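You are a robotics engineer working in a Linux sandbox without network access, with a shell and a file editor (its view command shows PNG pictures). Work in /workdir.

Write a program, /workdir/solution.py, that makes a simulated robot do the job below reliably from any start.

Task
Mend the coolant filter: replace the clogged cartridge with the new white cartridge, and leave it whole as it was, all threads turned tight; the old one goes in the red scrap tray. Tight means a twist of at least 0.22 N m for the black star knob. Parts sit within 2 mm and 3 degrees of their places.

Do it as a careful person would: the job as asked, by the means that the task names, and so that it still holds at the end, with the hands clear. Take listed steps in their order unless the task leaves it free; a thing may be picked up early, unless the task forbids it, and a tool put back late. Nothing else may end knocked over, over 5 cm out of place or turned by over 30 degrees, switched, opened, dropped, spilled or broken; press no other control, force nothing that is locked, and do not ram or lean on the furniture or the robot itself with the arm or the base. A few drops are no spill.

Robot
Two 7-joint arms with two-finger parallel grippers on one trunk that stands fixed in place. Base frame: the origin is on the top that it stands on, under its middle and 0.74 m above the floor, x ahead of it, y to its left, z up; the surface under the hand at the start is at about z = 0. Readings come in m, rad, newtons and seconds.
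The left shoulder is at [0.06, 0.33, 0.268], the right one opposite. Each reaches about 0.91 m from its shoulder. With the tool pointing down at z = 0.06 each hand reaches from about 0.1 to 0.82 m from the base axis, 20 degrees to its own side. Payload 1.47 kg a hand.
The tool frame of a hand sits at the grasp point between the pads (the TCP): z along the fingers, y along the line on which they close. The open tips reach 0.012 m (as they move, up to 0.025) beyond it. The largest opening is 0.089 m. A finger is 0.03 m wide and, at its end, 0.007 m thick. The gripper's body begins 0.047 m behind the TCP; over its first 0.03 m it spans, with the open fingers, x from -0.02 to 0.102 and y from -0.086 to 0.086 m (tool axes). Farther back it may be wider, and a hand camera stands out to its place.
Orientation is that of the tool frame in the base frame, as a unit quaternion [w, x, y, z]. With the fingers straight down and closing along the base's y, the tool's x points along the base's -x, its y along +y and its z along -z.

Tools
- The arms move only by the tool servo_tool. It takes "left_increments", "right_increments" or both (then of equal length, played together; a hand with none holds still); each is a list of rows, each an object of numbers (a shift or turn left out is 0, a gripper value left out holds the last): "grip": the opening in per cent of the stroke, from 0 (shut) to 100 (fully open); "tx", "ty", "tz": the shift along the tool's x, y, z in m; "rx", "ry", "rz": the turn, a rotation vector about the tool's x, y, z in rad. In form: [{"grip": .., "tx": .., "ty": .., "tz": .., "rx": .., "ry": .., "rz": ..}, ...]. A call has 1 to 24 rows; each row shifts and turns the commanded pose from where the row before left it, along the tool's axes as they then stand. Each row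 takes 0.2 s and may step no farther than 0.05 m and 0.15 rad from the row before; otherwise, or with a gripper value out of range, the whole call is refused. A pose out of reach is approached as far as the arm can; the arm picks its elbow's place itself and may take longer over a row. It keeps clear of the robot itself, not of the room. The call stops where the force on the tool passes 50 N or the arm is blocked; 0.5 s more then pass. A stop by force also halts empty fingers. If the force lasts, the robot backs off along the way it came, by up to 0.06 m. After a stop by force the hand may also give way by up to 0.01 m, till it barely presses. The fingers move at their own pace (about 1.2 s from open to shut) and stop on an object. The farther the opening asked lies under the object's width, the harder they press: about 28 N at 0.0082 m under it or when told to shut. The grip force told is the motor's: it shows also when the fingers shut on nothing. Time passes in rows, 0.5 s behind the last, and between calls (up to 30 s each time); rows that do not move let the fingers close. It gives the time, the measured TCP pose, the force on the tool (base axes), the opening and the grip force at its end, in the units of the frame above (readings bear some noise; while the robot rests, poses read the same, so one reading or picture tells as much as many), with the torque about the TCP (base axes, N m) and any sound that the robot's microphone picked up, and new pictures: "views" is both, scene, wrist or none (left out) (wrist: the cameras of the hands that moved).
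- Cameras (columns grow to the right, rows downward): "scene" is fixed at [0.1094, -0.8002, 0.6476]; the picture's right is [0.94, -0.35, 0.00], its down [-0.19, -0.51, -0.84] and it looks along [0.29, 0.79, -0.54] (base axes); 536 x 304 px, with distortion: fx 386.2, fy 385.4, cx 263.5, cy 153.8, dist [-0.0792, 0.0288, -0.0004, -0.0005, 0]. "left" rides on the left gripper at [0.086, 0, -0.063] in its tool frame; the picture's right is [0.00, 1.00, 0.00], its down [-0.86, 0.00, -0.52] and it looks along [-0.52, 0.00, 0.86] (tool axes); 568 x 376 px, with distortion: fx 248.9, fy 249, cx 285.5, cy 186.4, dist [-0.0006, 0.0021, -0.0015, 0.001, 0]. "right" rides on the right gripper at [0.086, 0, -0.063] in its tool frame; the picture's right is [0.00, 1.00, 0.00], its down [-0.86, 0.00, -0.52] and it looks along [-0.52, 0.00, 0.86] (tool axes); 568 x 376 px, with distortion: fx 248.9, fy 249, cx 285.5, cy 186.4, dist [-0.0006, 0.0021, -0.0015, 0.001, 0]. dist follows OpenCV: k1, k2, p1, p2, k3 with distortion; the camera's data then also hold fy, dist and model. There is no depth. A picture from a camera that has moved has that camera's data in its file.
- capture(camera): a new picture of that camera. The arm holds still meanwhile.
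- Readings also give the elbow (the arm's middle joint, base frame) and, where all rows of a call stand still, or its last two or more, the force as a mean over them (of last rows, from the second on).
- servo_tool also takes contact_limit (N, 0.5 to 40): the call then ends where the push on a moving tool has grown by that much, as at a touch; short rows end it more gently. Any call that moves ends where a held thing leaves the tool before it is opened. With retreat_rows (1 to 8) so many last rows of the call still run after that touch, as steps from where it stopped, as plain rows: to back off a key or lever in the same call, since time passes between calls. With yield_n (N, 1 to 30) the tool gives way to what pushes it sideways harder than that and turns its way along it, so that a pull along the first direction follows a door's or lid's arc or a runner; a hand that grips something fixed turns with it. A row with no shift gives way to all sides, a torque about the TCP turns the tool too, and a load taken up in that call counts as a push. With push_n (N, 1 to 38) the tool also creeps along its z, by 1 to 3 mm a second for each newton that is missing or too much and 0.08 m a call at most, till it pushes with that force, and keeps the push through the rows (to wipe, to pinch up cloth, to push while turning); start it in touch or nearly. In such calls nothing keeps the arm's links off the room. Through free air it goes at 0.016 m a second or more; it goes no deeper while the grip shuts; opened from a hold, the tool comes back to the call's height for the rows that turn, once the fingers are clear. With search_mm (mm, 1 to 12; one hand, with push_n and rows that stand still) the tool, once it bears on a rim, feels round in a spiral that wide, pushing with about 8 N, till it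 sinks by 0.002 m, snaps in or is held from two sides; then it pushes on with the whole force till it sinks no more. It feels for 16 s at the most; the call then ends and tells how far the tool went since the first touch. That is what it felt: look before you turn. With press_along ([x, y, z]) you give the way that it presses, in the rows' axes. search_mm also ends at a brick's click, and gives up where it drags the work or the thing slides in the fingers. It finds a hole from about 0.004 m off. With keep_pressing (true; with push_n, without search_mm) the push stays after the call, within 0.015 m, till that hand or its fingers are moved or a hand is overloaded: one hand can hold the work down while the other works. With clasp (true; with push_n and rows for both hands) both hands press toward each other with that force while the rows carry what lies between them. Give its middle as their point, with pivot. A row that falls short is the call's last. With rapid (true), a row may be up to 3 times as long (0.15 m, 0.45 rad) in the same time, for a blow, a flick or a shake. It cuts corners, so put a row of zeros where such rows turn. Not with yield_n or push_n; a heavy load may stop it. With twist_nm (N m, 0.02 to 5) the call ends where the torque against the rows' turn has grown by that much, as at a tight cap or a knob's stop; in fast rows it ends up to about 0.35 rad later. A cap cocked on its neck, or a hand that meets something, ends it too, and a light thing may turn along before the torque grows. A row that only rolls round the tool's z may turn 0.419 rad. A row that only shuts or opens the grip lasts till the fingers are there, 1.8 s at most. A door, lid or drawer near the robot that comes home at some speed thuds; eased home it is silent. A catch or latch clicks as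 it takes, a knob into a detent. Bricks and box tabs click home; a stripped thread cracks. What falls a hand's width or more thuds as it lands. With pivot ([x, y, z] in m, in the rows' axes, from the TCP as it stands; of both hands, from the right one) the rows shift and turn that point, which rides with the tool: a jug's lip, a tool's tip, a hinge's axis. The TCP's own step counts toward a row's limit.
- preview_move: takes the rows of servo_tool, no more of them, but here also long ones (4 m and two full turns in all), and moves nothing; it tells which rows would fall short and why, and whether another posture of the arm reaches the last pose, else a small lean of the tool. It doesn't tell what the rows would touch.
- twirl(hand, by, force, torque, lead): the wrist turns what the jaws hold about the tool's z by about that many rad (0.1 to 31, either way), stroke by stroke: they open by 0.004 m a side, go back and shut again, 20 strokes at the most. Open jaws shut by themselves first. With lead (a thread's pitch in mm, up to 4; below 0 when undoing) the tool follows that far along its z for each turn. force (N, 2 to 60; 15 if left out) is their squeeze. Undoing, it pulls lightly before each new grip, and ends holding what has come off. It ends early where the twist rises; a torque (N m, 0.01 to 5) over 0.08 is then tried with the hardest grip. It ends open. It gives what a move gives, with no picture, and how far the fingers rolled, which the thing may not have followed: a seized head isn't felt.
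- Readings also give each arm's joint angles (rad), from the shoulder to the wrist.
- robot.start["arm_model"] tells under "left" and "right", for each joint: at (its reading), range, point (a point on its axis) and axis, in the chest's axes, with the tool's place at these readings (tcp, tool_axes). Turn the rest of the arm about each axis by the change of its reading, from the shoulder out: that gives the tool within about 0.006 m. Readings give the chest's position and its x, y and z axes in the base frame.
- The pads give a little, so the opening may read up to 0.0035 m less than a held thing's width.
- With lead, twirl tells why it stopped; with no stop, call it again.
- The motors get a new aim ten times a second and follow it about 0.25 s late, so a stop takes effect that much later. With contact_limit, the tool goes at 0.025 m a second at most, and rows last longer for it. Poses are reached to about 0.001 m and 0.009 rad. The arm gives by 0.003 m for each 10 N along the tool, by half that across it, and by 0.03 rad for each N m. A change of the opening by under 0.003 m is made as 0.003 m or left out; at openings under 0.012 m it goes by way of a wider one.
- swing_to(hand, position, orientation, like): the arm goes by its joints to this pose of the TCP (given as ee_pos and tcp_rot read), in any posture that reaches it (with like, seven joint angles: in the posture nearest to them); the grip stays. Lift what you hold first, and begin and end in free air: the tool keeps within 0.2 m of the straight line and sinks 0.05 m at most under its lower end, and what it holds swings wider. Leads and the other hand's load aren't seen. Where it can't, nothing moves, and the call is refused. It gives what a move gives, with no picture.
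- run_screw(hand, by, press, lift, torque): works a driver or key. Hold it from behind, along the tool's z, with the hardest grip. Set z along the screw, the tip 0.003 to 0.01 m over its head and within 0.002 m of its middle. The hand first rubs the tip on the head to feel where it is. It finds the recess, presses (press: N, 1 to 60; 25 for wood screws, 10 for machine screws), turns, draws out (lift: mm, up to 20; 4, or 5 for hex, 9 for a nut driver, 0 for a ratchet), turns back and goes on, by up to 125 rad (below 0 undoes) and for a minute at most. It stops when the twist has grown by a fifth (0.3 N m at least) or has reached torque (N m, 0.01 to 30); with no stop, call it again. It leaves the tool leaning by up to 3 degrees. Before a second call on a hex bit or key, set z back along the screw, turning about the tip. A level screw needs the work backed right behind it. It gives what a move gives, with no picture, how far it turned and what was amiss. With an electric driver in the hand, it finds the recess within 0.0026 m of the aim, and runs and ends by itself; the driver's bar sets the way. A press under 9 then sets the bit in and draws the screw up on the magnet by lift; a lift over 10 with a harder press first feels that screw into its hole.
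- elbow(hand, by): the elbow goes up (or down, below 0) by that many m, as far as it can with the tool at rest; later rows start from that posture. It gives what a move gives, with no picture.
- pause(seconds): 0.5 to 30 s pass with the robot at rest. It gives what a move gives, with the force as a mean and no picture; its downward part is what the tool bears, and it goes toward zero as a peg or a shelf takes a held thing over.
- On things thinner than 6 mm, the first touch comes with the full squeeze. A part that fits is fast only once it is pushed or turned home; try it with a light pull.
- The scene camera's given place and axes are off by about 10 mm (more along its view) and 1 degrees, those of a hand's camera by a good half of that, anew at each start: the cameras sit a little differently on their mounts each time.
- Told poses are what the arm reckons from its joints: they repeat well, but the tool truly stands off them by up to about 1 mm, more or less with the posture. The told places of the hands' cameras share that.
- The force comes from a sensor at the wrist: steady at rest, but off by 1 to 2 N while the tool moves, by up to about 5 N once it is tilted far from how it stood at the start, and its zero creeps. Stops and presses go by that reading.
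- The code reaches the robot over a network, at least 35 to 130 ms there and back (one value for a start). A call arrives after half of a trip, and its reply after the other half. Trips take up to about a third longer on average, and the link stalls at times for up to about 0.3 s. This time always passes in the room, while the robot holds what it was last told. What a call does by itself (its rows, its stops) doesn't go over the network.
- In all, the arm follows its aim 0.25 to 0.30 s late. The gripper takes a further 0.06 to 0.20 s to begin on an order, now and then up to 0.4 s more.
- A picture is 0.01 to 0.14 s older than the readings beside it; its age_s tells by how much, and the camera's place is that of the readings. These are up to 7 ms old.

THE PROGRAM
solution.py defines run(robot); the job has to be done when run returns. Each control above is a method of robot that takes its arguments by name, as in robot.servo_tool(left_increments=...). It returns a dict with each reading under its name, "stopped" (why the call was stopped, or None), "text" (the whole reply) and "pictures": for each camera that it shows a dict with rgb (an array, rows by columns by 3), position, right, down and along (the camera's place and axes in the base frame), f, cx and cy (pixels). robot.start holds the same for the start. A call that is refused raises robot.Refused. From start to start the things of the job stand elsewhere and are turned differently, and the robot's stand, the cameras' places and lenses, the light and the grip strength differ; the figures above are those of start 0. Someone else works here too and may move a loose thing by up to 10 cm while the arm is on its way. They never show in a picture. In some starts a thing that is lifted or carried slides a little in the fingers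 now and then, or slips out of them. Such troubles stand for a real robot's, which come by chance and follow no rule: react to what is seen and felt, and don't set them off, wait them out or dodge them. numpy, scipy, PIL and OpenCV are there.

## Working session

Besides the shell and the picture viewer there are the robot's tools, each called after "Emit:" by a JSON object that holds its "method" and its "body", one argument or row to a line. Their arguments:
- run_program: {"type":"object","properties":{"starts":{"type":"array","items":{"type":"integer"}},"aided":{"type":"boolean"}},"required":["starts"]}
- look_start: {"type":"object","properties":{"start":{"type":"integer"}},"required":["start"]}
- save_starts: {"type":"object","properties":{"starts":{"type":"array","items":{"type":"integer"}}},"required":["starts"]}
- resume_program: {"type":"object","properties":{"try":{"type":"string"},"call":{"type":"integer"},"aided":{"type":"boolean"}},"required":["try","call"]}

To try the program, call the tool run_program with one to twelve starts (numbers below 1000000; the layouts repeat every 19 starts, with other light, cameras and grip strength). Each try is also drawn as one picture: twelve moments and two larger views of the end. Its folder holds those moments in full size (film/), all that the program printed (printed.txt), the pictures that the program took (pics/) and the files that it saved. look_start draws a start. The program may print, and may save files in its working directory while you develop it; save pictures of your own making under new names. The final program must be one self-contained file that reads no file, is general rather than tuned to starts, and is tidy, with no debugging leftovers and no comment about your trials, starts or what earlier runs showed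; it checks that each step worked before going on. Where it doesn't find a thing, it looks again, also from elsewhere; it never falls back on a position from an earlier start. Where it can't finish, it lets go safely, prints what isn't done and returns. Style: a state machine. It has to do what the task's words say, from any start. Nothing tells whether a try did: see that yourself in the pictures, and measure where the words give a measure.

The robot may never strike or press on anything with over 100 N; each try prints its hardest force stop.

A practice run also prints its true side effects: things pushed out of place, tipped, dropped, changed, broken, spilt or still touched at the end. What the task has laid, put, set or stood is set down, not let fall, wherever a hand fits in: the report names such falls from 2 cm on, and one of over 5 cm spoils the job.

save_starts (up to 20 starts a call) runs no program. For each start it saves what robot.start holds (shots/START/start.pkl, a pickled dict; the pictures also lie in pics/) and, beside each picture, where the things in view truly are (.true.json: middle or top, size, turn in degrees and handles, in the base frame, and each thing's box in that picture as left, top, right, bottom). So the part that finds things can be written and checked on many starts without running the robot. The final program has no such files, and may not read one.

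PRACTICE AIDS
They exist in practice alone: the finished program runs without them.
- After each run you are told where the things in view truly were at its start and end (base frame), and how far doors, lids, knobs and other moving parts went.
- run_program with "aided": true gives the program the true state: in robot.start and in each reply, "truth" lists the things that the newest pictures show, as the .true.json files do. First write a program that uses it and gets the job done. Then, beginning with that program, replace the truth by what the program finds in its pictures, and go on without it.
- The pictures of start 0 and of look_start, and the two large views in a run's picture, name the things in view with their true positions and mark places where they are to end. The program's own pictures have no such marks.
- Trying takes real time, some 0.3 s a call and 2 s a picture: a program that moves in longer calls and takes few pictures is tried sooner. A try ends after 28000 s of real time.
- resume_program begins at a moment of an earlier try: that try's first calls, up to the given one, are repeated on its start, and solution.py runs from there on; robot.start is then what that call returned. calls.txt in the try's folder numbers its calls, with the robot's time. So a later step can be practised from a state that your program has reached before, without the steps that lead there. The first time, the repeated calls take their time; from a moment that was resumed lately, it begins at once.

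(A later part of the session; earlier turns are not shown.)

```bash
cd /workdir; cat src/p3_job.py | sed -n 1,420p
```

```text
# ---------------------------------------------------------------------------- the job

HOME = np.array([0.27, -0.1, 0.38, 0.0, 0.0])
HOME_JOINTS = [0.85, -0.5, 0.0, 2.0, 0.0, 1.5, -2.3]
STRETCHED = np.array([0.505, -0.192, 0.38, -0.54, 0.0])
STRETCHED_JOINTS = [0.3, 0.0, 0.0, 1.6, 0.0, 1.55, -2.3]
LEFT_PARKING = np.array([0.3, 0.55, 0.4, 1.3])
STATIONS = np.array([HOME[:3], [0.33, -0.4, 0.38], [0.27, 0.12, 0.38]])
OUTPOSTS = np.array([[0.55, -0.5, 0.26], [0.25, -0.62, 0.26]])
HOVER = 0.05
SPARE = 0.026
SNUG = 0.002
CARRY = 0.025
CEILING = 0.44
FOUND = 0.6
PATIENCE = 14


class Job:
    """The state machine. Each state does one thing, checks it and returns the next state, or raises Setback."""

    def __init__(self, robot):
        self.robot = robot
        self.troubles = (Setback, robot.Refused, ValueError, cv2.error)
        self.arm, self.left = Arm(robot, 'right'), Arm(robot, 'left')
        self.camera = Camera(self.arm.tool.inverse() @ picture_pose(robot.start['pictures']['right']))
        self.knob = Part('star knob', KNOB, 0.131)
        self.housing = Part('housing', HOUSING, BASE_TOP)
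        self.retainer = Part('retainer', RETAINER, 0.101)
        self.old = Part('clogged cartridge', CARTRIDGE, BASE_TOP)
        self.new = Part('new cartridge', CARTRIDGE, BASE_TOP, 'lost')
        self.bench = Bench([self.knob, self.housing, self.retainer, self.old, self.new])
        self.steps = [(self.knob, 'bench'), (self.housing, 'bench'), (self.retainer, 'bench'), (self.old, 'tray'),
                      (self.new, 'rod'), (self.retainer, 'rod'), (self.housing, 'rod'), (self.knob, 'rod')]
        self.overview, self.closeups = [], []
        self.ready = False
        self.tries = 0
        self.tried = []
        self.grip = self.hold = self.target = None

    @property
    def part(self):
        return self.steps[0][0]

    @property
    def goal(self):
        return self.steps[0][1]

    def run(self):
        state = self.prepare
        while state is not None:
            try:
                state = state()
            except self.troubles as trouble:
                print(f'{self.part.name if self.ready else "survey"}: {trouble}')
                state = self.again(self.reset_posture if isinstance(trouble, OutOfReach) else self.recover)

    def again(self, state):
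        self.tries += 1
        return state if self.tries <= PATIENCE else self.give_up

    # ------------------------------------------------------------------------ getting to know the bench

    def prepare(self):
        start = self.left.stance
        self.left.go(at_height(start, max(start[2], LEFT_PARKING[2])))
        self.left.go(np.r_[LEFT_PARKING[:3], start[YAW] + wrap(LEFT_PARKING[YAW] - start[YAW]), 0.0])
        self.go_home()
        self.arm.open()
        return self.survey

    def survey(self):
        """Looks all round from each station, a little shifted at every new try."""
        bench, headings = self.bench, [(-2.3, 0.35), (-0.75, 0.35), (0.85, 0.35), (2.0, 0.0)]
        self.overview, bench.rod, bench.tray = [], None, None
        for station in STATIONS + 0.04 * min(self.tries, 1) * toward(2.4 * self.tries):
            for roll, pitch in headings:
                self.arm.follow(arc(self.arm.stance, stance_at(station, free_yaw(station) - roll, pitch), 0.0))
                self.overview.append(self.look())
            self.arm.raise_elbow()
            headings.reverse()
        self.camera.balance(self.overview[:4])
        bench.chart(self.overview)
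        finds = [find(replace(HOUSING, marks=[]), view, HOME, 0.4, self.base_at, (0,), 6) for view in self.overview]
        ranked, bench.tray = agreed(HOUSING, finds, 0.05), find_tray(self.overview, HOME, 0.5)
        if not ranked or ranked[0][0] < 1.0 or bench.tray is None:
            raise Setback('the filter or the tray is not in sight')
        bench.rod = ranked[0][1].p * [1, 1, 0]
        bench.chart(self.overview)
        return self.calibrate

    def base_at(self, place):
        return BASE_TOP if lookup(self.bench.to_tall, place) > -0.02 else None

    def calibrate(self):
        """Looks at the knob's insert from all round, to measure both the camera's mount and the rod's place."""
        top, self.closeups = self.bench.rod + KNOB_TOP * UP, []
        for roll, ahead, side, height in ((1.3, 0.0, 0.0, 0.11), (1.3, 0.0, 0.0, 0.04), (-0.4, 0.03, 0.05, 0.04), (-0.4, 0.03, -0.05, 0.04),
                                          (-2.0, 0.03, -0.05, 0.04), (-2.0, 0.03, 0.05, 0.04), (-2.0, 0.0, 0.0, 0.11), (-2.0, 0.0, 0.0, 0.035)):
            self.travel(self.clear_above(stance_with(top, [ahead, side, height], free_yaw(top) - roll - 0.1 * self.tries, 0.0)))
            self.closeups.append(self.look())
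        rings = [(view, brass_ring(view, top)) for view in self.closeups + self.overview]
        top = self.camera.calibrate([(view, ring) for view, ring in rings if ring is not None], top)
        if top is None:
            raise Setback('the views of the knob do not agree')
        self.bench.rod = top * [1, 1, 0]
        return self.take_stock

    def take_stock(self):
        """Finds the new cartridge before anything is taken apart."""
        bench, new, views = self.bench, self.new, self.overview + self.closeups
        for part in bench.parts:
            part.pose = Pose(bench.rod + part.seat * UP)
        bench.tray = find_tray(self.overview, bench.tray.p, 0.2) or bench.tray
        bench.chart(self.overview)
        rests = new.shape.rests[:1 + self.tries]
        score, new.pose = self.standing_out(new, [self.sightings(new, view, HOME, 0.45, rests, 8) for view in views], views)
        if score < FOUND:
            raise Setback('the new cartridge is not in sight')
        new.place = 'bench'
        bench.chart(self.overview)
        self.ready, self.tries, self.overview, self.closeups = True, 0, [], []
        return self.locate

    # ------------------------------------------------------------------------ taking a part

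    def locate(self):
        """Looks at the part from just above its grasp, until it is seen where the hand is about to take it."""
        part = self.part
        if part.place == 'lost':
            return self.search
        if abs(self.arm.joints[2]) > 2.0:
            with suppress(self.robot.Refused):
                self.go_home()
        may_draw = part.top < 0.065 and self.tries % 4 < 3
        if may_draw and part.misses(part.pose) > 1:
            return self.draw_clear
        for _ in range(4):
            stance = self.hover_over(part)
            before, pose = part.pose, self.spot(part, self.look())
            if pose is None:
                part.miss()
                raise Setback('it is not where it was expected')
            part.pose = pose
            if np.linalg.norm(pose.p - before.p) < 0.008 and pose.axis @ before.axis > 0.97:
                return self.draw_clear if may_draw and self.room(stance) < SNUG else self.grasp
        raise Setback('it does not stay in one place')

    def search(self):
        """Looks for the part from all round its last place, then on the rod, and then from farther off."""
        part, bench = self.part, self.bench
        self.arm.open()
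        views, finds = [], []
        for count, station in enumerate([part.middle * [1, 1, 0] + 0.24 * UP, *STATIONS, *OUTPOSTS]):
            fresh = self.look_round(station)
            views += fresh
            finds += [self.strays(part, view, station, 0.3, 20) for view in fresh]
            score, pose = self.standing_out(part, finds, views)
            if score > 2 * FOUND:
                break
            if count == 0 and self.fell_onto_rod(part):
                return self.locate
        if score < FOUND:
            raise Setback('it is nowhere in sight')
        part.place, part.pose = 'bench', pose
        if self.goal == 'tray' and bench.in_tray(part.shape.middle(pose)) and part.misses(pose) > 1:
            part.place = 'tray'
            return self.advance
        return self.locate

    def draw_clear(self):
        """Sets the fingertips on a low part that lies too close to something, and draws it toward open bench."""
        part, arm = self.part, self.arm
        self.hold, way = part.shape.hold(part.pose), self.bench.way_to_room(part)
        arm.open(0.55 * self.hold.width)
        top = part.pose.outer(UP * self.hold.height) * [1, 1, 0] + part.top * UP
        options = []
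        for yaw in part.yaws[0] + ANGLES[::5]:
            behind = top - 0.4 * part.shape.radius * (way @ toward(yaw)) * toward(yaw)
            askew = np.abs(wrap(part.yaws - yaw)).min()
            options += [(0.5 * askew + pitch, stance_with(behind, [-0.015 * bool(pitch), 0, fingertip(arm.width)], yaw, pitch))
                        for pitch in (0.0, 0.4, 0.8)]
        if not arm.feel(raised(self.hover(options, 0.02, arm.width), -0.02), 2, 0.003):
            raise Setback('the fingertips did not meet it')
        start = arm.stance
        arm.press_along(line(start, start + np.r_[DRAW * way, 0, 0], 0.003))
        part.pose = Pose(part.pose.p + 0.8 * DRAW * way, part.pose.R)
        arm.go(raised(arm.stance, HOVER), 0.004)
        return self.again(self.locate)

    def grasp(self):
        part = self.part
        self.reach_round(part)
        if part.place != 'rod':
            share, pose = fit(part.shape, part.pose, self.look(), sliding(part.shape, part.pose), shown=0.3)
            if share < 0.4 or apart(part.shape.middle(pose), part.middle) > 0.005:
                raise Setback('it is no longer between the fingers')
            part.pose = pose
        self.pinch(part)
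        return self.unscrew if part is self.knob and part.place == 'rod' else self.lift

    def unscrew(self):
        for _ in range(7):
            stop = self.arm.twirl(by=-31, lead=-PITCH_MM)
            if stop and 'come off' in stop:
                return self.lift
            if stop or apart(self.arm.tool.p, self.bench.rod) > 0.002:
                raise Setback(stop or 'the hand has drifted off the rod')
        raise Setback('it does not come off its thread')

    def lift(self):
        part, start = self.part, self.arm.stance
        on_rod = part.place == 'rod'
        part.place, self.arm.load = 'hand', self.arm.width
        if on_rod:
            part.seat_yaw = part.yaw
            self.arm.go(raised(start, ROD_TIP + MARGIN - (self.arm.tool @ self.grip).p[2]), 0.02)
        else:
            way_out = self.way_out(start)
            if way_out.any():
                self.arm.go(raised(start, 0.004))
                self.arm.go(raised(start, 0.004) + way_out, 0.01)
            self.arm.go(raised(start, CARRY) + way_out, 0.015)
        self.arm.raise_elbow()
        self.check_hold()
        if self.goal == 'tray':
            return self.discard
        return self.insert if self.goal == 'rod' and self.held_square() else self.set_down

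    # ------------------------------------------------------------------------ putting it where it belongs

    def set_down(self):
        """Stands the part on a free spot, as upright as the wrist allows. If it has to lie, the wrist gets room to lean toward its top."""
        part, skew = self.part, self.skew()
        rest, pitch = landing(part.shape, skew)
        options = self.placings(part, self.bench.free_spots(10 if rest or abs(pitch) > 0.3 else 3), pitch)
        if rest:
            lean = math.copysign(0.5, wrap(skew + pitch))
            options = [(cost + min(self.crowding(np.r_[stance[:PITCH], lean]), 2), stance) for cost, stance in options]
        stance = self.hover(options, CARRY)
        self.lower(stance)
        pose = self.spot(part, self.look())
        if pose is None:
            part.place = 'lost'
            raise Setback('it is not where it was set down')
        part.pose = pose
        if self.goal == 'bench' and pose.tilt < 0.2:
            return self.advance
        if pose.tilt >= 0.2:
            self.tried.append(stance)
        return self.again(self.locate)

    def discard(self):
        part, bench, skew = self.part, self.bench, self.skew()
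        pitch = np.clip(min(-skew, math.copysign(math.pi / 2, skew) - skew, key=abs), *PITCH_RANGE)
        for _ in range(4):
            stance = self.hover(self.placings(part, [(0.0, bench.tray.p + TRAY_FLOOR * UP)], pitch), TRAY_RIM + 0.01)
            before, bench.tray = bench.tray, self.look_for_tray()
            if apart(before.p, bench.tray.p) < 0.02:
                break
        else:
            raise Setback('the tray does not stay in one place')
        self.lower(stance)
        pose = self.spot(part, self.look())
        self.travel(self.clear_above(raised(self.arm.stance, 0.1)))
        bench.tray = self.look_for_tray()
        part.pose = pose or part.pose
        if pose is None or not bench.in_tray(part.shape.middle(pose), 0.015):
            raise Setback('it is not in the tray')
        part.place = 'tray'
        return self.advance

    def insert(self):
        """Lowers the part over the rod, and feels for the way on where it catches."""
        part, rod = self.part, self.bench.rod
        stance = self.hover(self.placings(part, [(0.0, rod + (ROD_TIP + MARGIN + 0.005) * UP)], 0.0, part.seat_yaw), 0.0)
        if not self.regauge() or not self.held_square():
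            return self.set_down
        self.arm.go(stance_with(rod + (ROD_TIP + 0.007) * UP, self.grip.p, stance[YAW], 0.0), 0.01)
        seated = stance_with(rod + part.seat * UP, self.grip.p, stance[YAW], 0.0)
        if not self.arm.feel(raised(seated, -0.006), 3):
            raise Setback('it met nothing on the rod')
        for _ in range(1 if part is self.knob else 3):
            if self.height_over_seat() > 0.0015:
                self.arm.feel_for_hole()
                self.regauge()
        if self.height_over_seat() > (0.013 if part is self.knob else 0.003):
            raise Setback('it does not go down the rod')
        part.place, part.pose, self.arm.load = 'rod', Pose(rod + part.seat * UP), None
        return self.tighten if part is self.knob else self.check_seat

    def check_seat(self):
        part = self.part
        self.let_go()
        pose = self.on_rod(part, self.look())
        if pose is None or pose.p[2] > part.seat + 0.0025 or pose.tilt > 0.05:
            raise Setback('it does not sit in its place')
        return self.advance

    def tighten(self):
        for _ in range(5):
            if self.arm.twirl(by=31, lead=PITCH_MM, torque=TIGHT):
                break
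        self.let_go()
        self.arm.raise_elbow()
        return self.check_knob

    def check_knob(self):
        """Sees that the knob is down on the housing, then takes it anew and feels that it stands up to a twist."""
        knob = self.knob
        knob.yaw = None
        self.hover_over(knob)
        pose = self.on_rod(knob, self.look())
        if pose is None or pose.p[2] > knob.seat + 0.003:
            raise Setback('it is not down on the housing')
        knob.pose = Pose(self.bench.rod + knob.seat * UP, pose.R)
        self.reach_round(knob)
        self.pinch(knob)
        if 'rose to the torque' not in str(self.arm.twirl(by=1.0, lead=PITCH_MM, torque=PROOF)):
            return self.again(self.tighten)
        self.let_go()
        return self.advance

    def advance(self):
        self.steps.pop(0)
        self.tries, self.tried = 0, []
        return self.locate if self.steps else self.finish

    def finish(self):
        self.arm.go(at_height(self.arm.stance, HOME[2]))
        print('Done: the new cartridge is in, the knob is tight and the clogged cartridge is in the tray.')

    # ------------------------------------------------------------------------ when a step fails

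    def recover(self):
        """Gets the hand into free air, and works out where the part has to be taken up again."""
        part = self.part
        if not self.ready:
            return self.prepare
        if part.place == 'hand' and self.arm.load is None:
            part.place, part.pose = 'lost', self.arm.tool @ self.grip
            if apart(part.pose.p, self.bench.rod) < 0.01:
                part.place, part.pose = 'rod', Pose(self.bench.rod + part.seat * UP)
        elif self.target is not None:
            self.tried.append(self.target)
        if part.place == 'bench':
            part.miss()
        if part.place != 'hand' and self.hold and 0.005 < self.arm.width < self.hold.width + 0.01:
            self.arm.open(self.hold.width + SPARE)
        self.rise()
        if part.place != 'hand':
            return self.locate
        self.check_hold()
        return self.set_down

    def reset_posture(self):
        state = self.recover()
        self.go_home()
        return state

    def give_up(self):
        """Sets down what the hand holds, gets clear and tells what is left to do."""
        for act in (self.put_aside, self.arm.open, self.rise):
            try:
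                act()
            except self.troubles as trouble:
                print(f'While letting go: {trouble}')
        places = {'bench': 'off the filter', 'tray': 'into the tray', 'rod': 'onto the filter'}
        print('Not done: ' + ', '.join(f'{part.name} {places[goal]}' for part, goal in self.steps) + ', knob tightened.')

    def put_aside(self):
        if self.arm.load:
            try:
                self.rise()
                self.set_down()
            finally:
                if self.arm.load:
                    self.arm.feel(at_height(self.arm.stance, 0.0), 3)

    # ------------------------------------------------------------------------ seeing

    def look(self):
        picture = self.arm.rest(views='wrist')['pictures']['right']
        tool = Pose(self.arm.tool.p, picture_pose(picture).R @ self.camera.told.R.T)
        return View(self.camera, picture, tool, self.arm.width)

    def look_round(self, station):
        """Views to all sides from a station, which is moved into easy reach if it lies outside."""
        station = np.r_[SHOULDER - np.clip(apart(station, SHOULDER), 0.26, 0.58) * toward(free_yaw(station))[:2], station[2]]
        views = []
        for roll in (-2.1, 0.0, 2.1):
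            stance = self.clear_above(stance_at(station, free_yaw(station) - roll - 0.1 * (self.tries % 3), 0.35))
            try:
                if self.arm.reaches(np.vstack(self.route(stance))):
                    self.travel(stance)
                    views.append(self.look())
            except OutOfReach:
                self.go_home()
        return views

    def look_for_tray(self):
        tray = find_tray([self.look()], self.bench.tray.p, 0.25)
        if tray is None:
            self.travel(self.clear_above(at_height(self.arm.stance, HOME[2]) + [0, 0, 0, 0, 0.35]))
            tray = find_tray([self.look()], self.bench.tray.p, 0.4)
        if tray is None:
            raise Setback('the tray is not in sight')
        return tray

    def sightings(self, part, view, around, span, rests, count):
        found = find(part.shape, view, around[:3], span, self.bench.floor_for(part), rests, count)
        if part.shape is CARTRIDGE:
            found = [(share, pose) for share, pose in found if is_clogged(view, pose) in (None, part is self.old)]
        return found

    def strays(self, part, view, around, span, count):
        """Sightings of a part that may lie anywhere and anyhow."""
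        found = self.sightings(part, view, around, span, part.shape.rests, count)
```

```bash
cd /workdir; cat src/p3_job.py | sed -n 420,670p; cat src/x_drop.py; cat /tmp/ev.sh
```

```text
        found = self.sightings(part, view, around, span, part.shape.rests, count)
        return [(share * self.bench.novelty(part, pose), pose) for share, pose in found]

    def standing_out(self, part, finds, views):
        """The best find, as (score, pose). Bare bench seen in its place counts against it, and so do earlier misses there."""
        def weight(pose):
            points = pose.outer(part.shape.points)
            bare = sum(view.shows_bare(points).sum() for view in views) / max(1, sum(view.shows(points).sum() for view in views))
            return (1 - bare) * 0.9 ** part.misses(pose)

        return best_first([(0.0, None)] + [(score * weight(pose), pose) for score, pose in agreed(part.shape, finds, 0.012)[:100]])[0]

    def spot(self, part, view):
        """The part's pose in a close view, at or near its last place, or None."""
        if part.place == 'rod':
            return self.on_rod(part, view)
        share, pose = fit(part.shape, part.pose, view, sliding(part.shape, part.pose))
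        if share > 0.4 and apart(pose.p, part.pose.p) < 0.004:
            share = max(share, FOUND) + 0.08
        share, pose = best_first([(share, pose)] + self.strays(part, view, part.middle, 0.15, 4))[0]
        return pose if share > FOUND else None

    def fell_onto_rod(self, part):
        self.travel(self.clear_above(stance_at(self.bench.rod + 0.2 * UP, free_yaw(self.bench.rod) + 2.0)))
        pose = self.on_rod(part, self.look())
        if pose is not None:
            part.place, part.pose = 'rod', pose
        return pose is not None

    def on_rod(self, part, view):
        """The part's pose if it is on the rod, whether seated, higher up or askew, or None."""
        shape = part.shape if part.shape.star else replace(part.shape, marks=[])
        guesses = [Pose(self.bench.rod + (part.seat + up) * UP, turn(UP * spin))
                   for up in (0.0, 0.004, 0.008, 0.012) for spin in (np.arange(3) * LOBE / 3 if shape.star else [0.0])]
        shifts = [0.0002 * view.tool.R[:, 0], 0.0005 * view.tool.R[:, 1], 0.004 * UP]
        found = [fit(shape, guess, view, about(guess.p, guess, shifts, [0.3 * UP])) for guess in guesses]
        for guess in guesses:
            freedom = about(shape.middle(guess), guess, np.diag([0.002, 0.002, 0.004]), np.diag([0.08, 0.08, 0.3]))
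            share, pose = fit(shape, guess, view, freedom, (12, 8, 5, 3, 2, 2))
            if pose.tilt > 0.06:
                found.append((share - 0.2, pose))
        share, pose = best_first(found)[0]
        return pose if share > 0.5 else None

    def regauge(self, least=0.0):
        """Measures how the part sits in the fingers, and notes it if it has slid or swung by that much. Tells whether it was seen."""
        view, shape = self.look(), self.part.shape
        held, axes = view.tool @ self.grip, view.tool.R.T
        pads = view.tool.outer(UP * (fingertip(self.hold.width) - 0.01))
        if not shape.star:
            shape = replace(shape, marks=[])

        def fitted(slide, swing, play):
            R = turn(swing * axes[1])
            guess = Pose(pads + R @ (held.p - slide * UP - pads), R @ held.R)
            freedom = about(pads, guess, axes * [[0.0003 * play], [0.0007], [0.004]], axes * [[0.005], [0.02 * play], [0.2]])
            return fit(shape, guess, view, freedom, (8, 5, 3, 2, 2), 0.3)

        share, pose = best_first(fitted(slide, 0.0, 1) for slide in (0.0, 0.005))[0]
        if share < 0.55:
            slides = np.arange(0.0, shape.height - self.hold.height + 0.012, 0.007)
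            loose = best_first(fitted(slide, swing, 8) for slide in slides for swing in (-0.4, -0.2, 0.0, 0.2, 0.4))[0]
            share, pose = loose if loose[0] > max(FOUND, share + 0.2) else (share, pose)
        if share > 0.4 and np.linalg.norm(pose.p - held.p) >= least:
            self.grip = view.tool.inverse() @ pose
        return share > 0.4

    def check_hold(self):
        if self.hold is self.part.shape.standing:
            self.regauge(0.003)

    def held_square(self):
        deep = self.grip.outer(UP * self.hold.height)[2] < fingertip(self.hold.width)
        return self.hold is self.part.shape.standing and self.grip.tilt > math.pi - 0.06 and deep

    def skew(self):
        """How far the held part would lean with the fingers straight down."""
        return 0.0 if self.held_square() else math.atan2(-self.grip.axis[0], -self.grip.axis[2])

    def height_over_seat(self):
        return (self.arm.tool @ self.grip).p[2] - self.part.seat

    # ------------------------------------------------------------------------ moving

    def body(self, *openings):
        """The hand, at these openings or as it is, and what it holds, as spheres in the tool frame."""
        hands = [hand_spheres(opening) for opening in openings or [self.arm.width]]
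        return np.vstack(hands + ([spheres(self.grip.outer(self.part.shape.points))] if self.arm.load else []))

    def room(self, stance, *openings):
        """How much room there is on the way down to a stance; without openings, also for closing on the part there."""
        body = self.body(*openings or (self.hold.width, self.hold.width + SPARE))
        return self.bench.clearance(line(raised(stance, 0.14), stance, 0.02), body, self.bench.columns(self.part))

    def crowding(self, stance, *openings):
        room = self.room(stance, *openings)
        return 50 * max(MARGIN - room, 0) + 2 * (room < SNUG) if room > -0.03 else math.inf

    def clear_above(self, stance):
        return at_height(stance, np.clip(self.bench.skyline(stance[None], self.body(), 0.0)[0], stance[2], CEILING))

    def route(self, goal):
        """Legs that lead to a stance: up, across with the wrist nearly upright, and down. A load is carried no higher than it has to be."""
        start = self.arm.stance
        if apart(start, goal) < 0.02 and np.linalg.norm((goal - start)[YAW:]) < 0.4:
            return [line(start, goal, 0.02)]
        first, last = (np.r_[stance[:PITCH], np.clip(stance[PITCH], -0.35, 0.35)] for stance in (start, goal))
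        ways = []
        for bow in (0.0, -0.05, 0.05, -0.1, 0.1):
            path = np.vstack([start, line(start, first), arc(first, last, bow), line(last, goal)])
            least = self.bench.skyline(path, self.body(), CARRY - MARGIN if self.arm.load else 0.08)
            least[[0, -1]] = np.maximum(least[[0, -1]], [start[2], goal[2]])
            rows = np.abs(np.arange(len(path)) - np.arange(len(path))[:, None])
            path[:, 2] = (least - (0.03 if self.arm.load else 0.0) * np.maximum(rows - 1, 0)).max(1)
            over = np.sum(self.bench.to_known(path[:, :3]) < 0.02) if self.arm.load else 0
            ways.append((-sum(stance[2] + strain(stance) / 10 for stance in path) - 0.1 * over, path))
        path = best_first(ways)[0][1]
        path[:, 2] = np.minimum(path[:, 2], CEILING)
        return [line(start, path[0]), path[1:], line(path[-1], goal)]

    def travel(self, goal):
        """Follows the route, by feel where it is tight."""
        legs, body, columns = self.route(goal), self.body(), self.bench.columns(self.part)
        for leg in legs:
            if len(legs) == 1 or np.abs(leg[-1] - self.arm.stance).max() > 0.003:
                options = {'contact_limit': 8} if self.bench.clearance(leg, body, columns) < 0.003 else {}
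                if self.arm.follow(leg, **options):
                    raise Setback('the hand met something on its way')
                if leg[-1, 2] > 0.12:
                    self.arm.raise_elbow()

    def hover(self, options, height, *openings):
        """Takes the best of (cost, stance) that is clear, in reach and unlike those that failed, and goes to that height above it."""
        unreached, self.target = [], None
        scored = [(-cost - self.crowding(stance, *openings) - strain(stance) - 0.7 * likes(stance, self.tried), stance) for cost, stance in options]
        for score, stance in best_first(scored):
            if score > -math.inf and len(unreached) < 25 and not likes(stance, unreached):
                above = self.clear_above(raised(stance, height))
                if self.arm.reaches(np.vstack(self.route(above) + [stance])):
                    self.target, self.part.yaw = stance, stance[YAW]
                    self.travel(above)
                    return stance
                unreached.append(stance)
        raise OutOfReach('there is no clear way to the place')

    def yaw_cost(self, yaw, wanted):
        return 0.0 if wanted is None else 0.15 * min(abs(wrap(yaw - wanted)), 1.5)

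    def grasps(self, part):
        """The ways to take a part as it rests, as (cost, stance). They cost more the more the part must be regrasped."""
        shape, pose, hold = part.shape, part.pose, part.shape.hold(part.pose)
        pitches = (0.0, -0.26, 0.26, PITCH_RANGE[0], 0.5, 0.8, PITCH_RANGE[1])
        if hold is shape.standing:
            pitches = pitches[:1] if part.place == 'rod' else pitches[:4]
        point = pose.outer(UP * hold.height)
        floor = part.points[:, 2].min()
        options = []
        for pitch in pitches:
            sink = 0.015 * abs(math.sin(pitch)) + 0.01 * math.cos(pitch)
            lack = max(0.0, 1 - (point[2] - floor - hold.ledge - 0.002) / sink)
            local = [-0.015 * lack * np.sign(pitch), 0, fingertip(hold.width) - 0.01 * (1 - lack)]
            for yaw in part.yaws:
                skew = wrap(math.atan2(pose.axis @ toward(yaw), pose.axis[2]) - pitch)
                rest, release = landing(shape, skew)
                left = 0.0 if self.goal == 'tray' else rest + abs(abs(skew + release) - rest)
                cost = left + 0.5 * lack + 0.15 * abs(pitch) + 0.4 * (hold is shape.standing and pitch != 0)
                options.append((cost + self.yaw_cost(yaw, part.yaw), stance_with(point, local, yaw, pitch)))
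        return options

    def hover_over(self, part):
        self.hold = part.shape.hold(part.pose)
        opening = min(self.hold.width + SPARE, STROKE)
        if abs(self.arm.width - opening) > 0.004:
            self.arm.open(opening)
        return self.hover(self.grasps(part), HOVER)

    def placings(self, part, spots, pitch, yaw=None):
        """The ways to bring the held part down onto one of the (cost, place) spots, as (cost, stance)."""
        R = attitudes(np.array([0, 0, 0, 0, pitch]))
        corners = np.array([[x, 0, fingertip(self.arm.width)] for x in (-0.015, 0.015)])
        lowest = (np.vstack([self.grip.outer(part.shape.points), corners]) @ R[2]).min()
        middle = part.shape.middle(self.grip)
        return [(cost + self.yaw_cost(option, yaw), stance_with(place + (middle @ R[2] - lowest) * UP, middle, option, pitch))
                for cost, place in spots for option in (yaw or 0.0) + ANGLES[::3]]

    def reach_round(self, part):
        if self.arm.feel(self.hover_over(part), 5, 0.005):
            raise Setback('the fingers met something on the way down')

    def pinch(self, part):
        self.arm.shut()
        if not -0.005 < self.arm.width - self.hold.width < 0.005:
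            raise Setback('the fingers did not close on it as they should')
        self.grip = self.arm.tool.inverse() @ part.pose
        self.grip.p[1] -= self.grip.outer(UP * self.hold.height)[1]

    def way_out(self, start):
        """The shift that a part needs, if any, to come out from under something before it is lifted."""
        body, columns = self.body(), self.bench.columns()
        shifts = [np.zeros(5)] + [np.r_[0.025 * spoke, 0, 0] for spoke in CIRCLE[::5]]
        rooms = [self.bench.clearance(line(raised(start, 0.03) + shift, raised(start, 0.12) + shift, 0.015), body, columns)
                 for shift in shifts]
        return shifts[0] if rooms[0] > 0.003 else shifts[int(np.argmax(rooms))]

    def lower(self, stance):
        """Lowers the part until it rests, and lets go."""
        part = self.part
        self.arm.go(raised(stance, CARRY))
        touched = self.arm.feel(raised(stance, -0.012), 3, 0.003)
        if not touched or self.arm.tool.p[2] > stance[2] + 0.018:
            self.bench.blocked.append(part.shape.middle(self.arm.tool @ self.grip))
            raise Setback('it did not come to rest where it should')
        pose = self.arm.tool @ self.grip
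        rest = min(np.radians(part.shape.rests), key=lambda tilt: abs(tilt - pose.tilt))
        middle = part.shape.middle(pose)
        heading = math.atan2(pose.axis[1], pose.axis[0]) if rest else math.atan2(pose.R[1, 0], pose.R[0, 0])
        part.place, part.pose = 'bench', part.shape.resting(middle, self.bench.floor_for(part)(middle) or 0.0, rest, heading)
        self.let_go()

    def let_go(self):
        self.arm.open(self.hold.width + SPARE)
        with suppress(OutOfReach):
            self.arm.go(self.clear_above(raised(self.arm.stance, HOVER)), 0.02)

    def rise(self, height=0.25):
        start = self.arm.stance
        with suppress(OutOfReach):
            self.arm.feel(at_height(start, max(start[2], height)), 10, 0.005)

    def go_home(self):
        """Returns to the usual posture. A twisted shoulder is first unwound with the upper arm upright."""
        home, stretched = (raised(stance, 0.05 * bool(self.arm.load)) for stance in (HOME, STRETCHED))
        self.rise(home[2])
        if abs(self.arm.joints[2]) > 1.2:
            with suppress(OutOfReach):
                self.arm.follow(arc(self.arm.stance, stretched, 0.0))
            self.arm.swing(stretched, STRETCHED_JOINTS)
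        self.arm.swing(home, HOME_JOINTS)


def run(robot):
    Job(robot).run()

HAZARD = 0.014
class Trial(Dev):
    def __init__(s, robot):
        super().__init__(robot)
        rng = np.random.default_rng(int(robot.start['pictures']['right']['rgb'].astype(np.int64).sum()))
        arm = s.arm; plain = arm.follow; s.drops = 0
        def follow(stances, **options):
            if arm.load and not options and s.drops < 7 and s.tries < 4:
                hits = np.nonzero(rng.random(len(stances)) < HAZARD)[0]
                if len(hits):
                    k = hits[0]; lo = max(0, k - 18)
                    if lo: plain(stances[:lo])
                    part = stances[lo:k + 3]; rows = arm.rows(part)
                    rows[k - lo]['grip'] = min(100.0, 100 * (arm.width + 0.008) / STROKE)
                    arm.servo(rows); arm.aim = pose_of(part[-1]); s.drops += 1
                    print('  DROP', s.part.name, s.state, stances[k].round(3))
                    load = arm.load; arm.load = None
                    arm.note(s.robot.pause(seconds=1.0), 1.0); arm.load = load
                    arm.shut()
                    print('  DROP failed: still held')
                    if len(stances) > k + 3: return plain(stances[k + 3:])
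                    return False
            return plain(stances, **options)
        arm.follow = follow
    def again(s, state):
        return super().again(state) if s.arm.reply['t'] < 2200 else s.give_up
#!/bin/sh
grep -vE "no reach|gap |twirl|travel load|^ (recover|reset_posture|lift|unscrew|calibrate|survey|prepare)" $1/full.txt | sed -E 's/ cpu +[0-9.]+//; s/ w [0-9.]+ j/ j/; s/  +/ /g' | cut -c1-${2:-170}
```

```bash
cd /workdir; cat src/p2_motion.py
```

```text
# ---------------------------------------------------------------------------- stances and the arm
#
# A stance is an array (x, y, z, yaw, pitch) for the TCP. The fingers close along a level line; with
# pitch 0 they point down, and a pitch over 0 leans the wrist toward the yaw, with the camera on top.

SHOULDER = np.array([0.06, -0.33])
STROKE = 0.089
PITCH_RANGE = (-0.5, 1.13)
YAW, PITCH = 3, 4


def attitudes(stances):
    return Rotation.from_euler('ZY', stances[..., YAW:] + [0, math.pi]).as_matrix()


def pose_of(stance):
    return Pose(stance[:3], attitudes(stance))


def free_yaw(place):
    """The yaw at which the last joint stands in the middle of its range."""
    return math.atan2(place[1] - SHOULDER[1], place[0] - SHOULDER[0]) - math.pi


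def stance_at(point, yaw, pitch=0.0):
    return np.array([*point, free_yaw(point) + wrap(yaw - free_yaw(point)), pitch])


def stance_with(point, local, yaw, pitch):
    """The stance that brings a point of the tool frame to a point of the base frame."""
    return stance_at(point - attitudes(np.array([0, 0, 0, yaw, pitch])) @ local, yaw, pitch)


def raised(stance, by):
    return stance + [0, 0, by, 0, 0]


def at_height(stance, z):
    return raised(stance, z - stance[2])


def landing(shape, skew):
    """For a part that leans by skew in the level hand: the most upright rest that the wrist can give it, and the pitch for that."""
    for rest in np.radians(shape.rests):
        wanted = min(wrap(rest - skew), wrap(-rest - skew), key=lambda angle: abs(angle - np.mean(PITCH_RANGE)))
        pitch = np.clip(wanted, *PITCH_RANGE)
        if abs(wanted - pitch) < (0.1 if rest else shape.steady):
            break
    return rest, pitch


def likes(stance, others):
    """How many of the other stances are much the same."""
    return sum(np.linalg.norm((stance - other) * [8, 8, 0, 1, 2]) < 0.45 for other in others)


def line(start, goal, step=0.03):
    change = goal - start
    count = math.ceil(max(np.linalg.norm(change[:3]) / step, np.linalg.norm(change[YAW:]) / 0.12, 1))
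    return np.linspace(start, goal, count + 1)[1:]


def arc(start, goal, bow):
    """A path round the shoulder, bowed outward by that much half way."""
    ends = [np.array([apart(s, SHOULDER), free_yaw(s), *s[2:]]) for s in (start, goal)]
    change = ends[1] - ends[0]
    length = math.hypot(change[0], change[1] * max(ends[0][0], ends[1][0])) + math.pi * abs(bow)
    count = math.ceil(max(length / 0.025, np.linalg.norm(change[YAW:]) / 0.12, 1))
    path = np.linspace(*ends, count + 1)[1:]
    reach = path[:, 0] + bow * np.sin(np.linspace(0, math.pi, count + 1)[1:])
    path[:, :2] = SHOULDER - reach[:, None] * np.c_[np.cos(path[:, 1]), np.sin(path[:, 1])]
    return path


def strain(stance):
    """A cost that grows as the wrist nears the ends of its reach or of its last joint, or bends backward."""
    reach = apart(pose_of(stance).outer(-0.27 * UP), SHOULDER)
    roll = free_yaw(stance) - stance[YAW]
    bend = stance[PITCH] * math.cos(roll)
    return 15 * max(0.18 - reach, reach - 0.6, 0) + 3 * max(abs(roll) - 2.5, 0) + 0.03 * abs(roll + 2.0) + 2.5 * max(bend - 0.4, 0)


def hand_spheres(opening):
    """The hand and the wrist as spheres (x, y, z, radius) in the tool frame."""
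    tip, side = fingertip(opening), opening / 2
    finger = np.array([[-0.009, side + 0.003, tip - 0.006, 0.006], [0.009, side + 0.003, tip - 0.006, 0.006],
                       [-0.007, side + 0.005, tip - 0.022, 0.009], [0.007, side + 0.005, tip - 0.022, 0.009],
                       [0, side + 0.01, tip - 0.045, 0.017], [0, side + 0.019, tip - 0.075, 0.024]])
    body = [[0, 0, -0.092, 0.045], [0, 0, -0.14, 0.047], [0, 0, -0.19, 0.05], [0, 0, -0.24, 0.055], [0, 0, -0.3, 0.09],
            [0.05, 0, -0.095, 0.03], [0.08, 0, -0.07, 0.028]]
    return np.vstack([finger, finger * [1, -1, 1, 1], body])


def spheres(points):
    return np.c_[points[::5], np.full(len(points[::5]), 0.002)]


class Arm:
    """One arm. It reckons the commanded pose from its own rows and keeps it near the measured one."""

    def __init__(self, robot, side):
        self.robot, self.side = robot, side
        self.load = None
        self.aim = Pose([0, 0, 0])
        self.note(robot.start, 1.0)

    def note(self, reply, trust):
        self.reply = reply
        w, x, y, z = reply[f'{self.side}_tcp_rot']
        self.tool = Pose(reply[f'{self.side}_ee_pos'], Rotation.from_quat([x, y, z, w]).as_matrix())
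        self.width = reply[f'{self.side}_width']
        self.joints = reply[f'{self.side}_joint angles']
        self.aim = self.aim.nudged(trust * self.aim.twist_to(self.tool))
        if self.load and (self.width < 0.5 * self.load or 'left the tool' in str(reply.get('stopped'))):
            self.load, self.aim = None, self.tool
            raise Setback('it slipped out of the fingers')
        return reply

    @property
    def stance(self):
        across = self.aim.R[:, 1]
        near = free_yaw(self.aim.p) - self.joints[6]
        yaw = near + wrap(math.atan2(-across[0], across[1]) - near)
        return np.array([*self.aim.p, yaw, math.atan2(-self.aim.axis @ toward(yaw), -self.aim.axis[2])])

    def rows(self, stances):
        poses = [self.aim] + [pose_of(stance) for stance in stances]
        steps = [Pose([0, 0, 0]).twist_to(a.inverse() @ b) for a, b in zip(poses, poses[1:])]
        return [dict(zip(('tx', 'ty', 'tz', 'rx', 'ry', 'rz'), map(float, step))) for step in steps]

    def servo(self, rows, **options):
        return self.robot.servo_tool(**{f'{self.side}_increments': rows}, **options)

    def reaches(self, stances):
        picks = np.unique(np.linspace(0, len(stances) - 1, 24).round().astype(int))
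        reply = self.robot.preview_move(**{f'{self.side}_increments': self.rows(stances[picks])})
        return 'every row is in reach' in reply['text']

    def follow(self, stances, **options):
        """Moves through the stances. Tells whether a touch ended the move."""
        for first in range(0, len(stances), 24):
            chunk = stances[first:first + 24]
            reply = self.servo(self.rows(chunk), **options)
            self.aim = pose_of(chunk[-1])
            short = np.linalg.norm(reply[f'{self.side}_ee_pos'] - self.aim.p) > 0.005
            self.note(reply, 1.0 if reply['stopped'] or short else 0.25)
            if reply['stopped'] and 'contact_limit' in options:
                return True
            if reply['stopped']:
                raise Setback(reply['stopped'])
            if short:
                raise OutOfReach('the arm fell short')
        return False

    def go(self, goal, step=0.03):
        self.follow(line(self.stance, goal, step))

    def feel(self, goal, limit, step=0.004):
        return self.follow(line(self.stance, goal, step), contact_limit=limit)

    def rest(self, **options):
        return self.note(self.servo([{}], **options), 0.0)

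    def open(self, opening=STROKE):
        self.load = None
        self.note(self.servo([{'grip': min(100.0, 100 * opening / STROKE)}]), 1.0)

    def shut(self):
        self.note(self.servo([{'grip': 0}]), 0.1)

    def twirl(self, **options):
        return self.note(self.robot.twirl(hand=self.side, **options), 1.0)['stopped']

    def feel_for_hole(self):
        self.note(self.servo([{}] * 3, push_n=6, search_mm=4), 1.0)

    def press_along(self, stances):
        self.note(self.servo(self.rows(stances), push_n=3, press_along=(-UP @ self.aim.R).tolist()), 1.0)

    def swing(self, stance, like):
        x, y, z, w = map(float, Rotation.from_matrix(attitudes(stance)).as_quat())
        self.note(self.robot.swing_to(hand=self.side, position=stance[:3].tolist(), orientation=[w, x, y, z], like=like), 1.0)

    def raise_elbow(self):
        if abs(self.joints[2]) > 0.45:
            self.note(self.robot.elbow(hand=self.side, by=0.3), 0.5)


# ---------------------------------------------------------------------------- the bench

CELL = 0.005
GRID = level_grid([-0.14, -0.8], [0.8, 0.5], CELL)
LOW = 0.06
SLOPE = ((0.03, 0.13), (0.065, 0.2), (0.1, 0.28))
MARGIN = 0.015
DRAW = 0.045

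# The robot's own stand, as upright columns (x, y, radius, bottom, top): arm bases, camera post, its bracket and pole.
STAND = np.array(
    [[0.06, y, 0.07, 0.0, 0.32] for y in (-0.33, 0.33)] + [[0, 0, 0.05, 0.0, 0.045], [0, 0, 0.03, 0.0, 0.11]]
    + [[x, 0, 0.03, 0.075, 0.11] for x in (-0.08, -0.04, 0.02, 0.04)] + [[0.055, y, 0.015, 0.075, 0.11] for y in (-0.015, 0.015)]
    + [[-0.25 * (z - 0.08), 0, 0.03, z, z + 0.04] for z in np.arange(0.1, 0.7, 0.04)])


def disc(diameter):
    size = round(diameter / CELL) | 1
    return cv2.getStructuringElement(cv2.MORPH_ELLIPSE, (size, size))


def distance_to(mask):
    """For each cell the distance to the marked ones, below 0 among them."""
    outside, inside = (cv2.distanceTransform(cells.astype(np.uint8), cv2.DIST_L2, cv2.DIST_MASK_PRECISE) for cells in (~mask, mask))
    return (outside - inside) * CELL


def opened(mask, diameter):
    return cv2.morphologyEx(mask.astype(np.uint8), cv2.MORPH_OPEN, disc(diameter))


def lookup(chart, points):
    index = np.clip(np.round((points[..., :2] - GRID[0, 0, :2]) / CELL).astype(int), 0, np.array(chart.shape) - 1)
    return chart[index[..., 0], index[..., 1]]


def front_normal(mask):
    """The direction into the marked area across its longest straight edge that faces the robot."""
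    edge = GRID[mask & ~lookup(mask, GRID - [CELL, 0, 0]) & (np.abs(GRID[..., 1] + 0.07) < 0.35)]
    bins = np.arange(-0.2, 1.0, CELL)
    return max((toward(angle) for angle in np.radians(range(-40, 41, 2))),
               key=lambda normal: np.convolve(np.histogram(edge @ normal, bins)[0], [1, 2, 1]).max())


def gap(sideways, upward):
    """The signed distance to an upright body, from the distances to its side and to its top or bottom."""
    return np.hypot(np.maximum(sideways, 0), np.maximum(upward, 0)) + np.minimum(np.maximum(sideways, upward), 0)


class Bench:
    """What stands where: a chart of the bench from the survey, and the filter, the tray and the parts on it."""

    def __init__(self, parts):
        self.parts = parts
        self.rod = self.tray = None
        self.blocked = []

    def chart(self, views):
        """What is not seen to be bare bench is in the way. Narrow things count as low; the wide leaflet rises away from its front edge."""
        bare = sum(view.shows_bare(GRID) for view in views) >= np.clip(sum(view.shows(GRID) for view in views) // 2, 1, 2)
        for part in self.loose():
            bare |= np.linalg.norm((GRID - part.middle)[..., :2], axis=2) < part.shape.radius + 0.015
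        _, labels, stats, _ = cv2.connectedComponentsWithStats(bare.astype(np.uint8), connectivity=4)
        covered = labels != 1 + stats[1:, cv2.CC_STAT_AREA].argmax()
        self.to_covered = distance_to(covered)
        covered &= (GRID[..., 0] > 0.12) & (self.to_known(GRID) > 0.025)
        tall = covered & (cv2.dilate(opened(covered, 0.17), disc(0.09)) > 0)
        self.to_tall = distance_to(tall)
        back = front_normal(tall)
        self.layers = [distance_to(opened(covered, 0.025) > 0)] + [distance_to(tall & lookup(tall, GRID - depth * back)) for depth, _ in SLOPE]

    def in_tray(self, points, margin=0.0):
        return np.all(np.abs(self.tray.inner(points)[..., :2]) < TRAY_SIZE / 2 - margin, -1)

    def columns(self, skip=None):
        """All known things as columns, but for one part; to skip a part on the rod leaves out the whole stack."""
        columns = list(STAND) + [[*place[:2], 0.03, 0.0, LOW] for place in self.blocked]
        if self.rod is not None:
            columns += [[*self.rod[:2], 0.07, 0.0, 0.012], [*self.rod[:2], 0.055, 0.0, BASE_TOP + 0.003]]
            if skip is None or skip.place != 'rod':
                columns.append([*self.rod[:2], 0.005, 0.0, ROD_TIP])
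                columns += [[*self.rod[:2], part.shape.radius, 0.0, part.seat + part.shape.height] for part in self.parts if part.place == 'rod']
        if self.tray is not None:
            rim = CIRCLE[:, :2] / np.abs(CIRCLE[:, :2]).max(1, keepdims=True) * TRAY_SIZE / 2
            columns += [[x, y, 0.006, 0.0, TRAY_RIM] for x, y, _ in self.tray.outer(np.c_[rim, np.zeros(len(rim))])]
        for part in self.loose(skip):
            columns.append([*part.middle[:2], np.linalg.norm((part.points - part.middle)[:, :2], axis=1).max(), 0.0, part.top])
        return np.array(columns)

    def to_known(self, points):
        """The distance, seen from above, to the nearest known thing."""
        nearest = reduce(np.minimum, (np.hypot(points[..., 0] - x, points[..., 1] - y) - r for x, y, r, _, _ in self.columns()))
        return nearest if self.tray is None else np.where(self.in_tray(points), 0.0, nearest)

    def offsets(self, stances, spheres, columns):
        """For spheres that ride on the tool: how far the middle of each is beside, under and over each thing."""
        middles = stances[:, None, :3] + np.einsum('nij,kj->nki', attitudes(stances), spheres[:, :3])
        x, y, z = np.moveaxis(middles[..., None], -2, 0)
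        beside = [np.hypot(x - columns[:, 0], y - columns[:, 1]) - columns[:, 2]] + [lookup(layer, middles) for layer in self.layers]
        tops = [LOW] + [top for _, top in SLOPE]
        return np.dstack(beside), np.r_[columns[:, 3], np.zeros(len(tops))] - z, z - np.r_[columns[:, 4], tops]

    def clearance(self, stances, spheres, columns):
        """How near the spheres come to anything, over all the stances."""
        beside, under, over = self.offsets(stances, spheres, columns)
        return (gap(beside, np.maximum(under, over)) - spheres[:, 3:]).min()

    def skyline(self, stances, spheres, floor):
        """For each stance, the least height at which the spheres pass over everything and over that floor."""
        beside, _, over = self.offsets(stances, spheres, np.vstack([self.columns(), [0.0, 0.0, 2.0, 0.0, floor]]))
        room = spheres[:, 3:] + MARGIN
        return stances[:, 2] + np.where(beside < room, room - over, -1.0).max((1, 2))

    def loose(self, skip=None):
        return [part for part in self.parts if part is not skip and part.place in ('bench', 'tray')]

    def novelty(self, part, pose):
        """A weight for a find: 1 on what is charted as free, less where something else is known to be."""
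        points = pose.outer(part.shape.points)
        taken = any(apart(other.middle, part.shape.middle(pose)) < other.shape.radius + 0.005 for other in self.loose(part))
        return 0.5 if taken else 0.5 + 0.5 * np.mean((lookup(self.to_covered, points) > 0) | self.in_tray(points))

    def floor_for(self, part):
        """A function that gives the height on which the part would rest at a place, or None if it can't be there."""
        taken = [(column[:2], column[2]) for column in STAND if column[3] == 0] + [(self.rod, 0.04)]
        taken += [(twin.middle, twin.shape.radius) for twin in self.loose(part) if twin.shape is part.shape]

        def floor_at(place):
            if lookup(self.to_tall, place) < -0.02 or any(apart(place, middle) < radius for middle, radius in taken):
                return None
            return TRAY_FLOOR if self.tray is not None and self.in_tray(place) else 0.0
        return floor_at

    def way_to_room(self, part):
        """The level direction in which a part gains the most room and comes within easier reach."""
        start, columns = stance_at(part.middle, 0.0), self.columns(part)
        body = spheres(pose_of(start).inner(part.points))

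        def merit(way):
            steps = line(start, start + np.r_[DRAW * way, 0, 0], DRAW / 3)
            return sum(self.clearance(step[None], body, columns) - max(abs(apart(step, SHOULDER) - 0.43) - 0.2, 0) for step in steps)
        return max(CIRCLE[::3], key=merit)

    def free_spots(self, count):
        """Places to set a part down, as (cost, place): bare all round, in easy reach and near the filter."""
        places = GRID[::4, ::4].reshape(-1, 3)
        room = np.minimum(lookup(self.to_covered, places), self.to_known(places))
        reach = np.linalg.norm(places[:, :2] - SHOULDER, axis=1)
        cost = 12 * np.maximum(0.11 - room, 0) + 8 * np.maximum(np.abs(reach - 0.41) - 0.14, 0)
        cost += 0.5 * np.linalg.norm((places - self.rod)[:, :2], axis=1) + 100 * ((room < 0.05) | (places[:, 0] < 0.18))
        spots = []
        for _ in range(count):
            spots.append((cost.min(), places[cost.argmin()]))
            cost[np.linalg.norm(places - spots[-1][1], axis=1) < 0.07] = np.inf
        return spots
```

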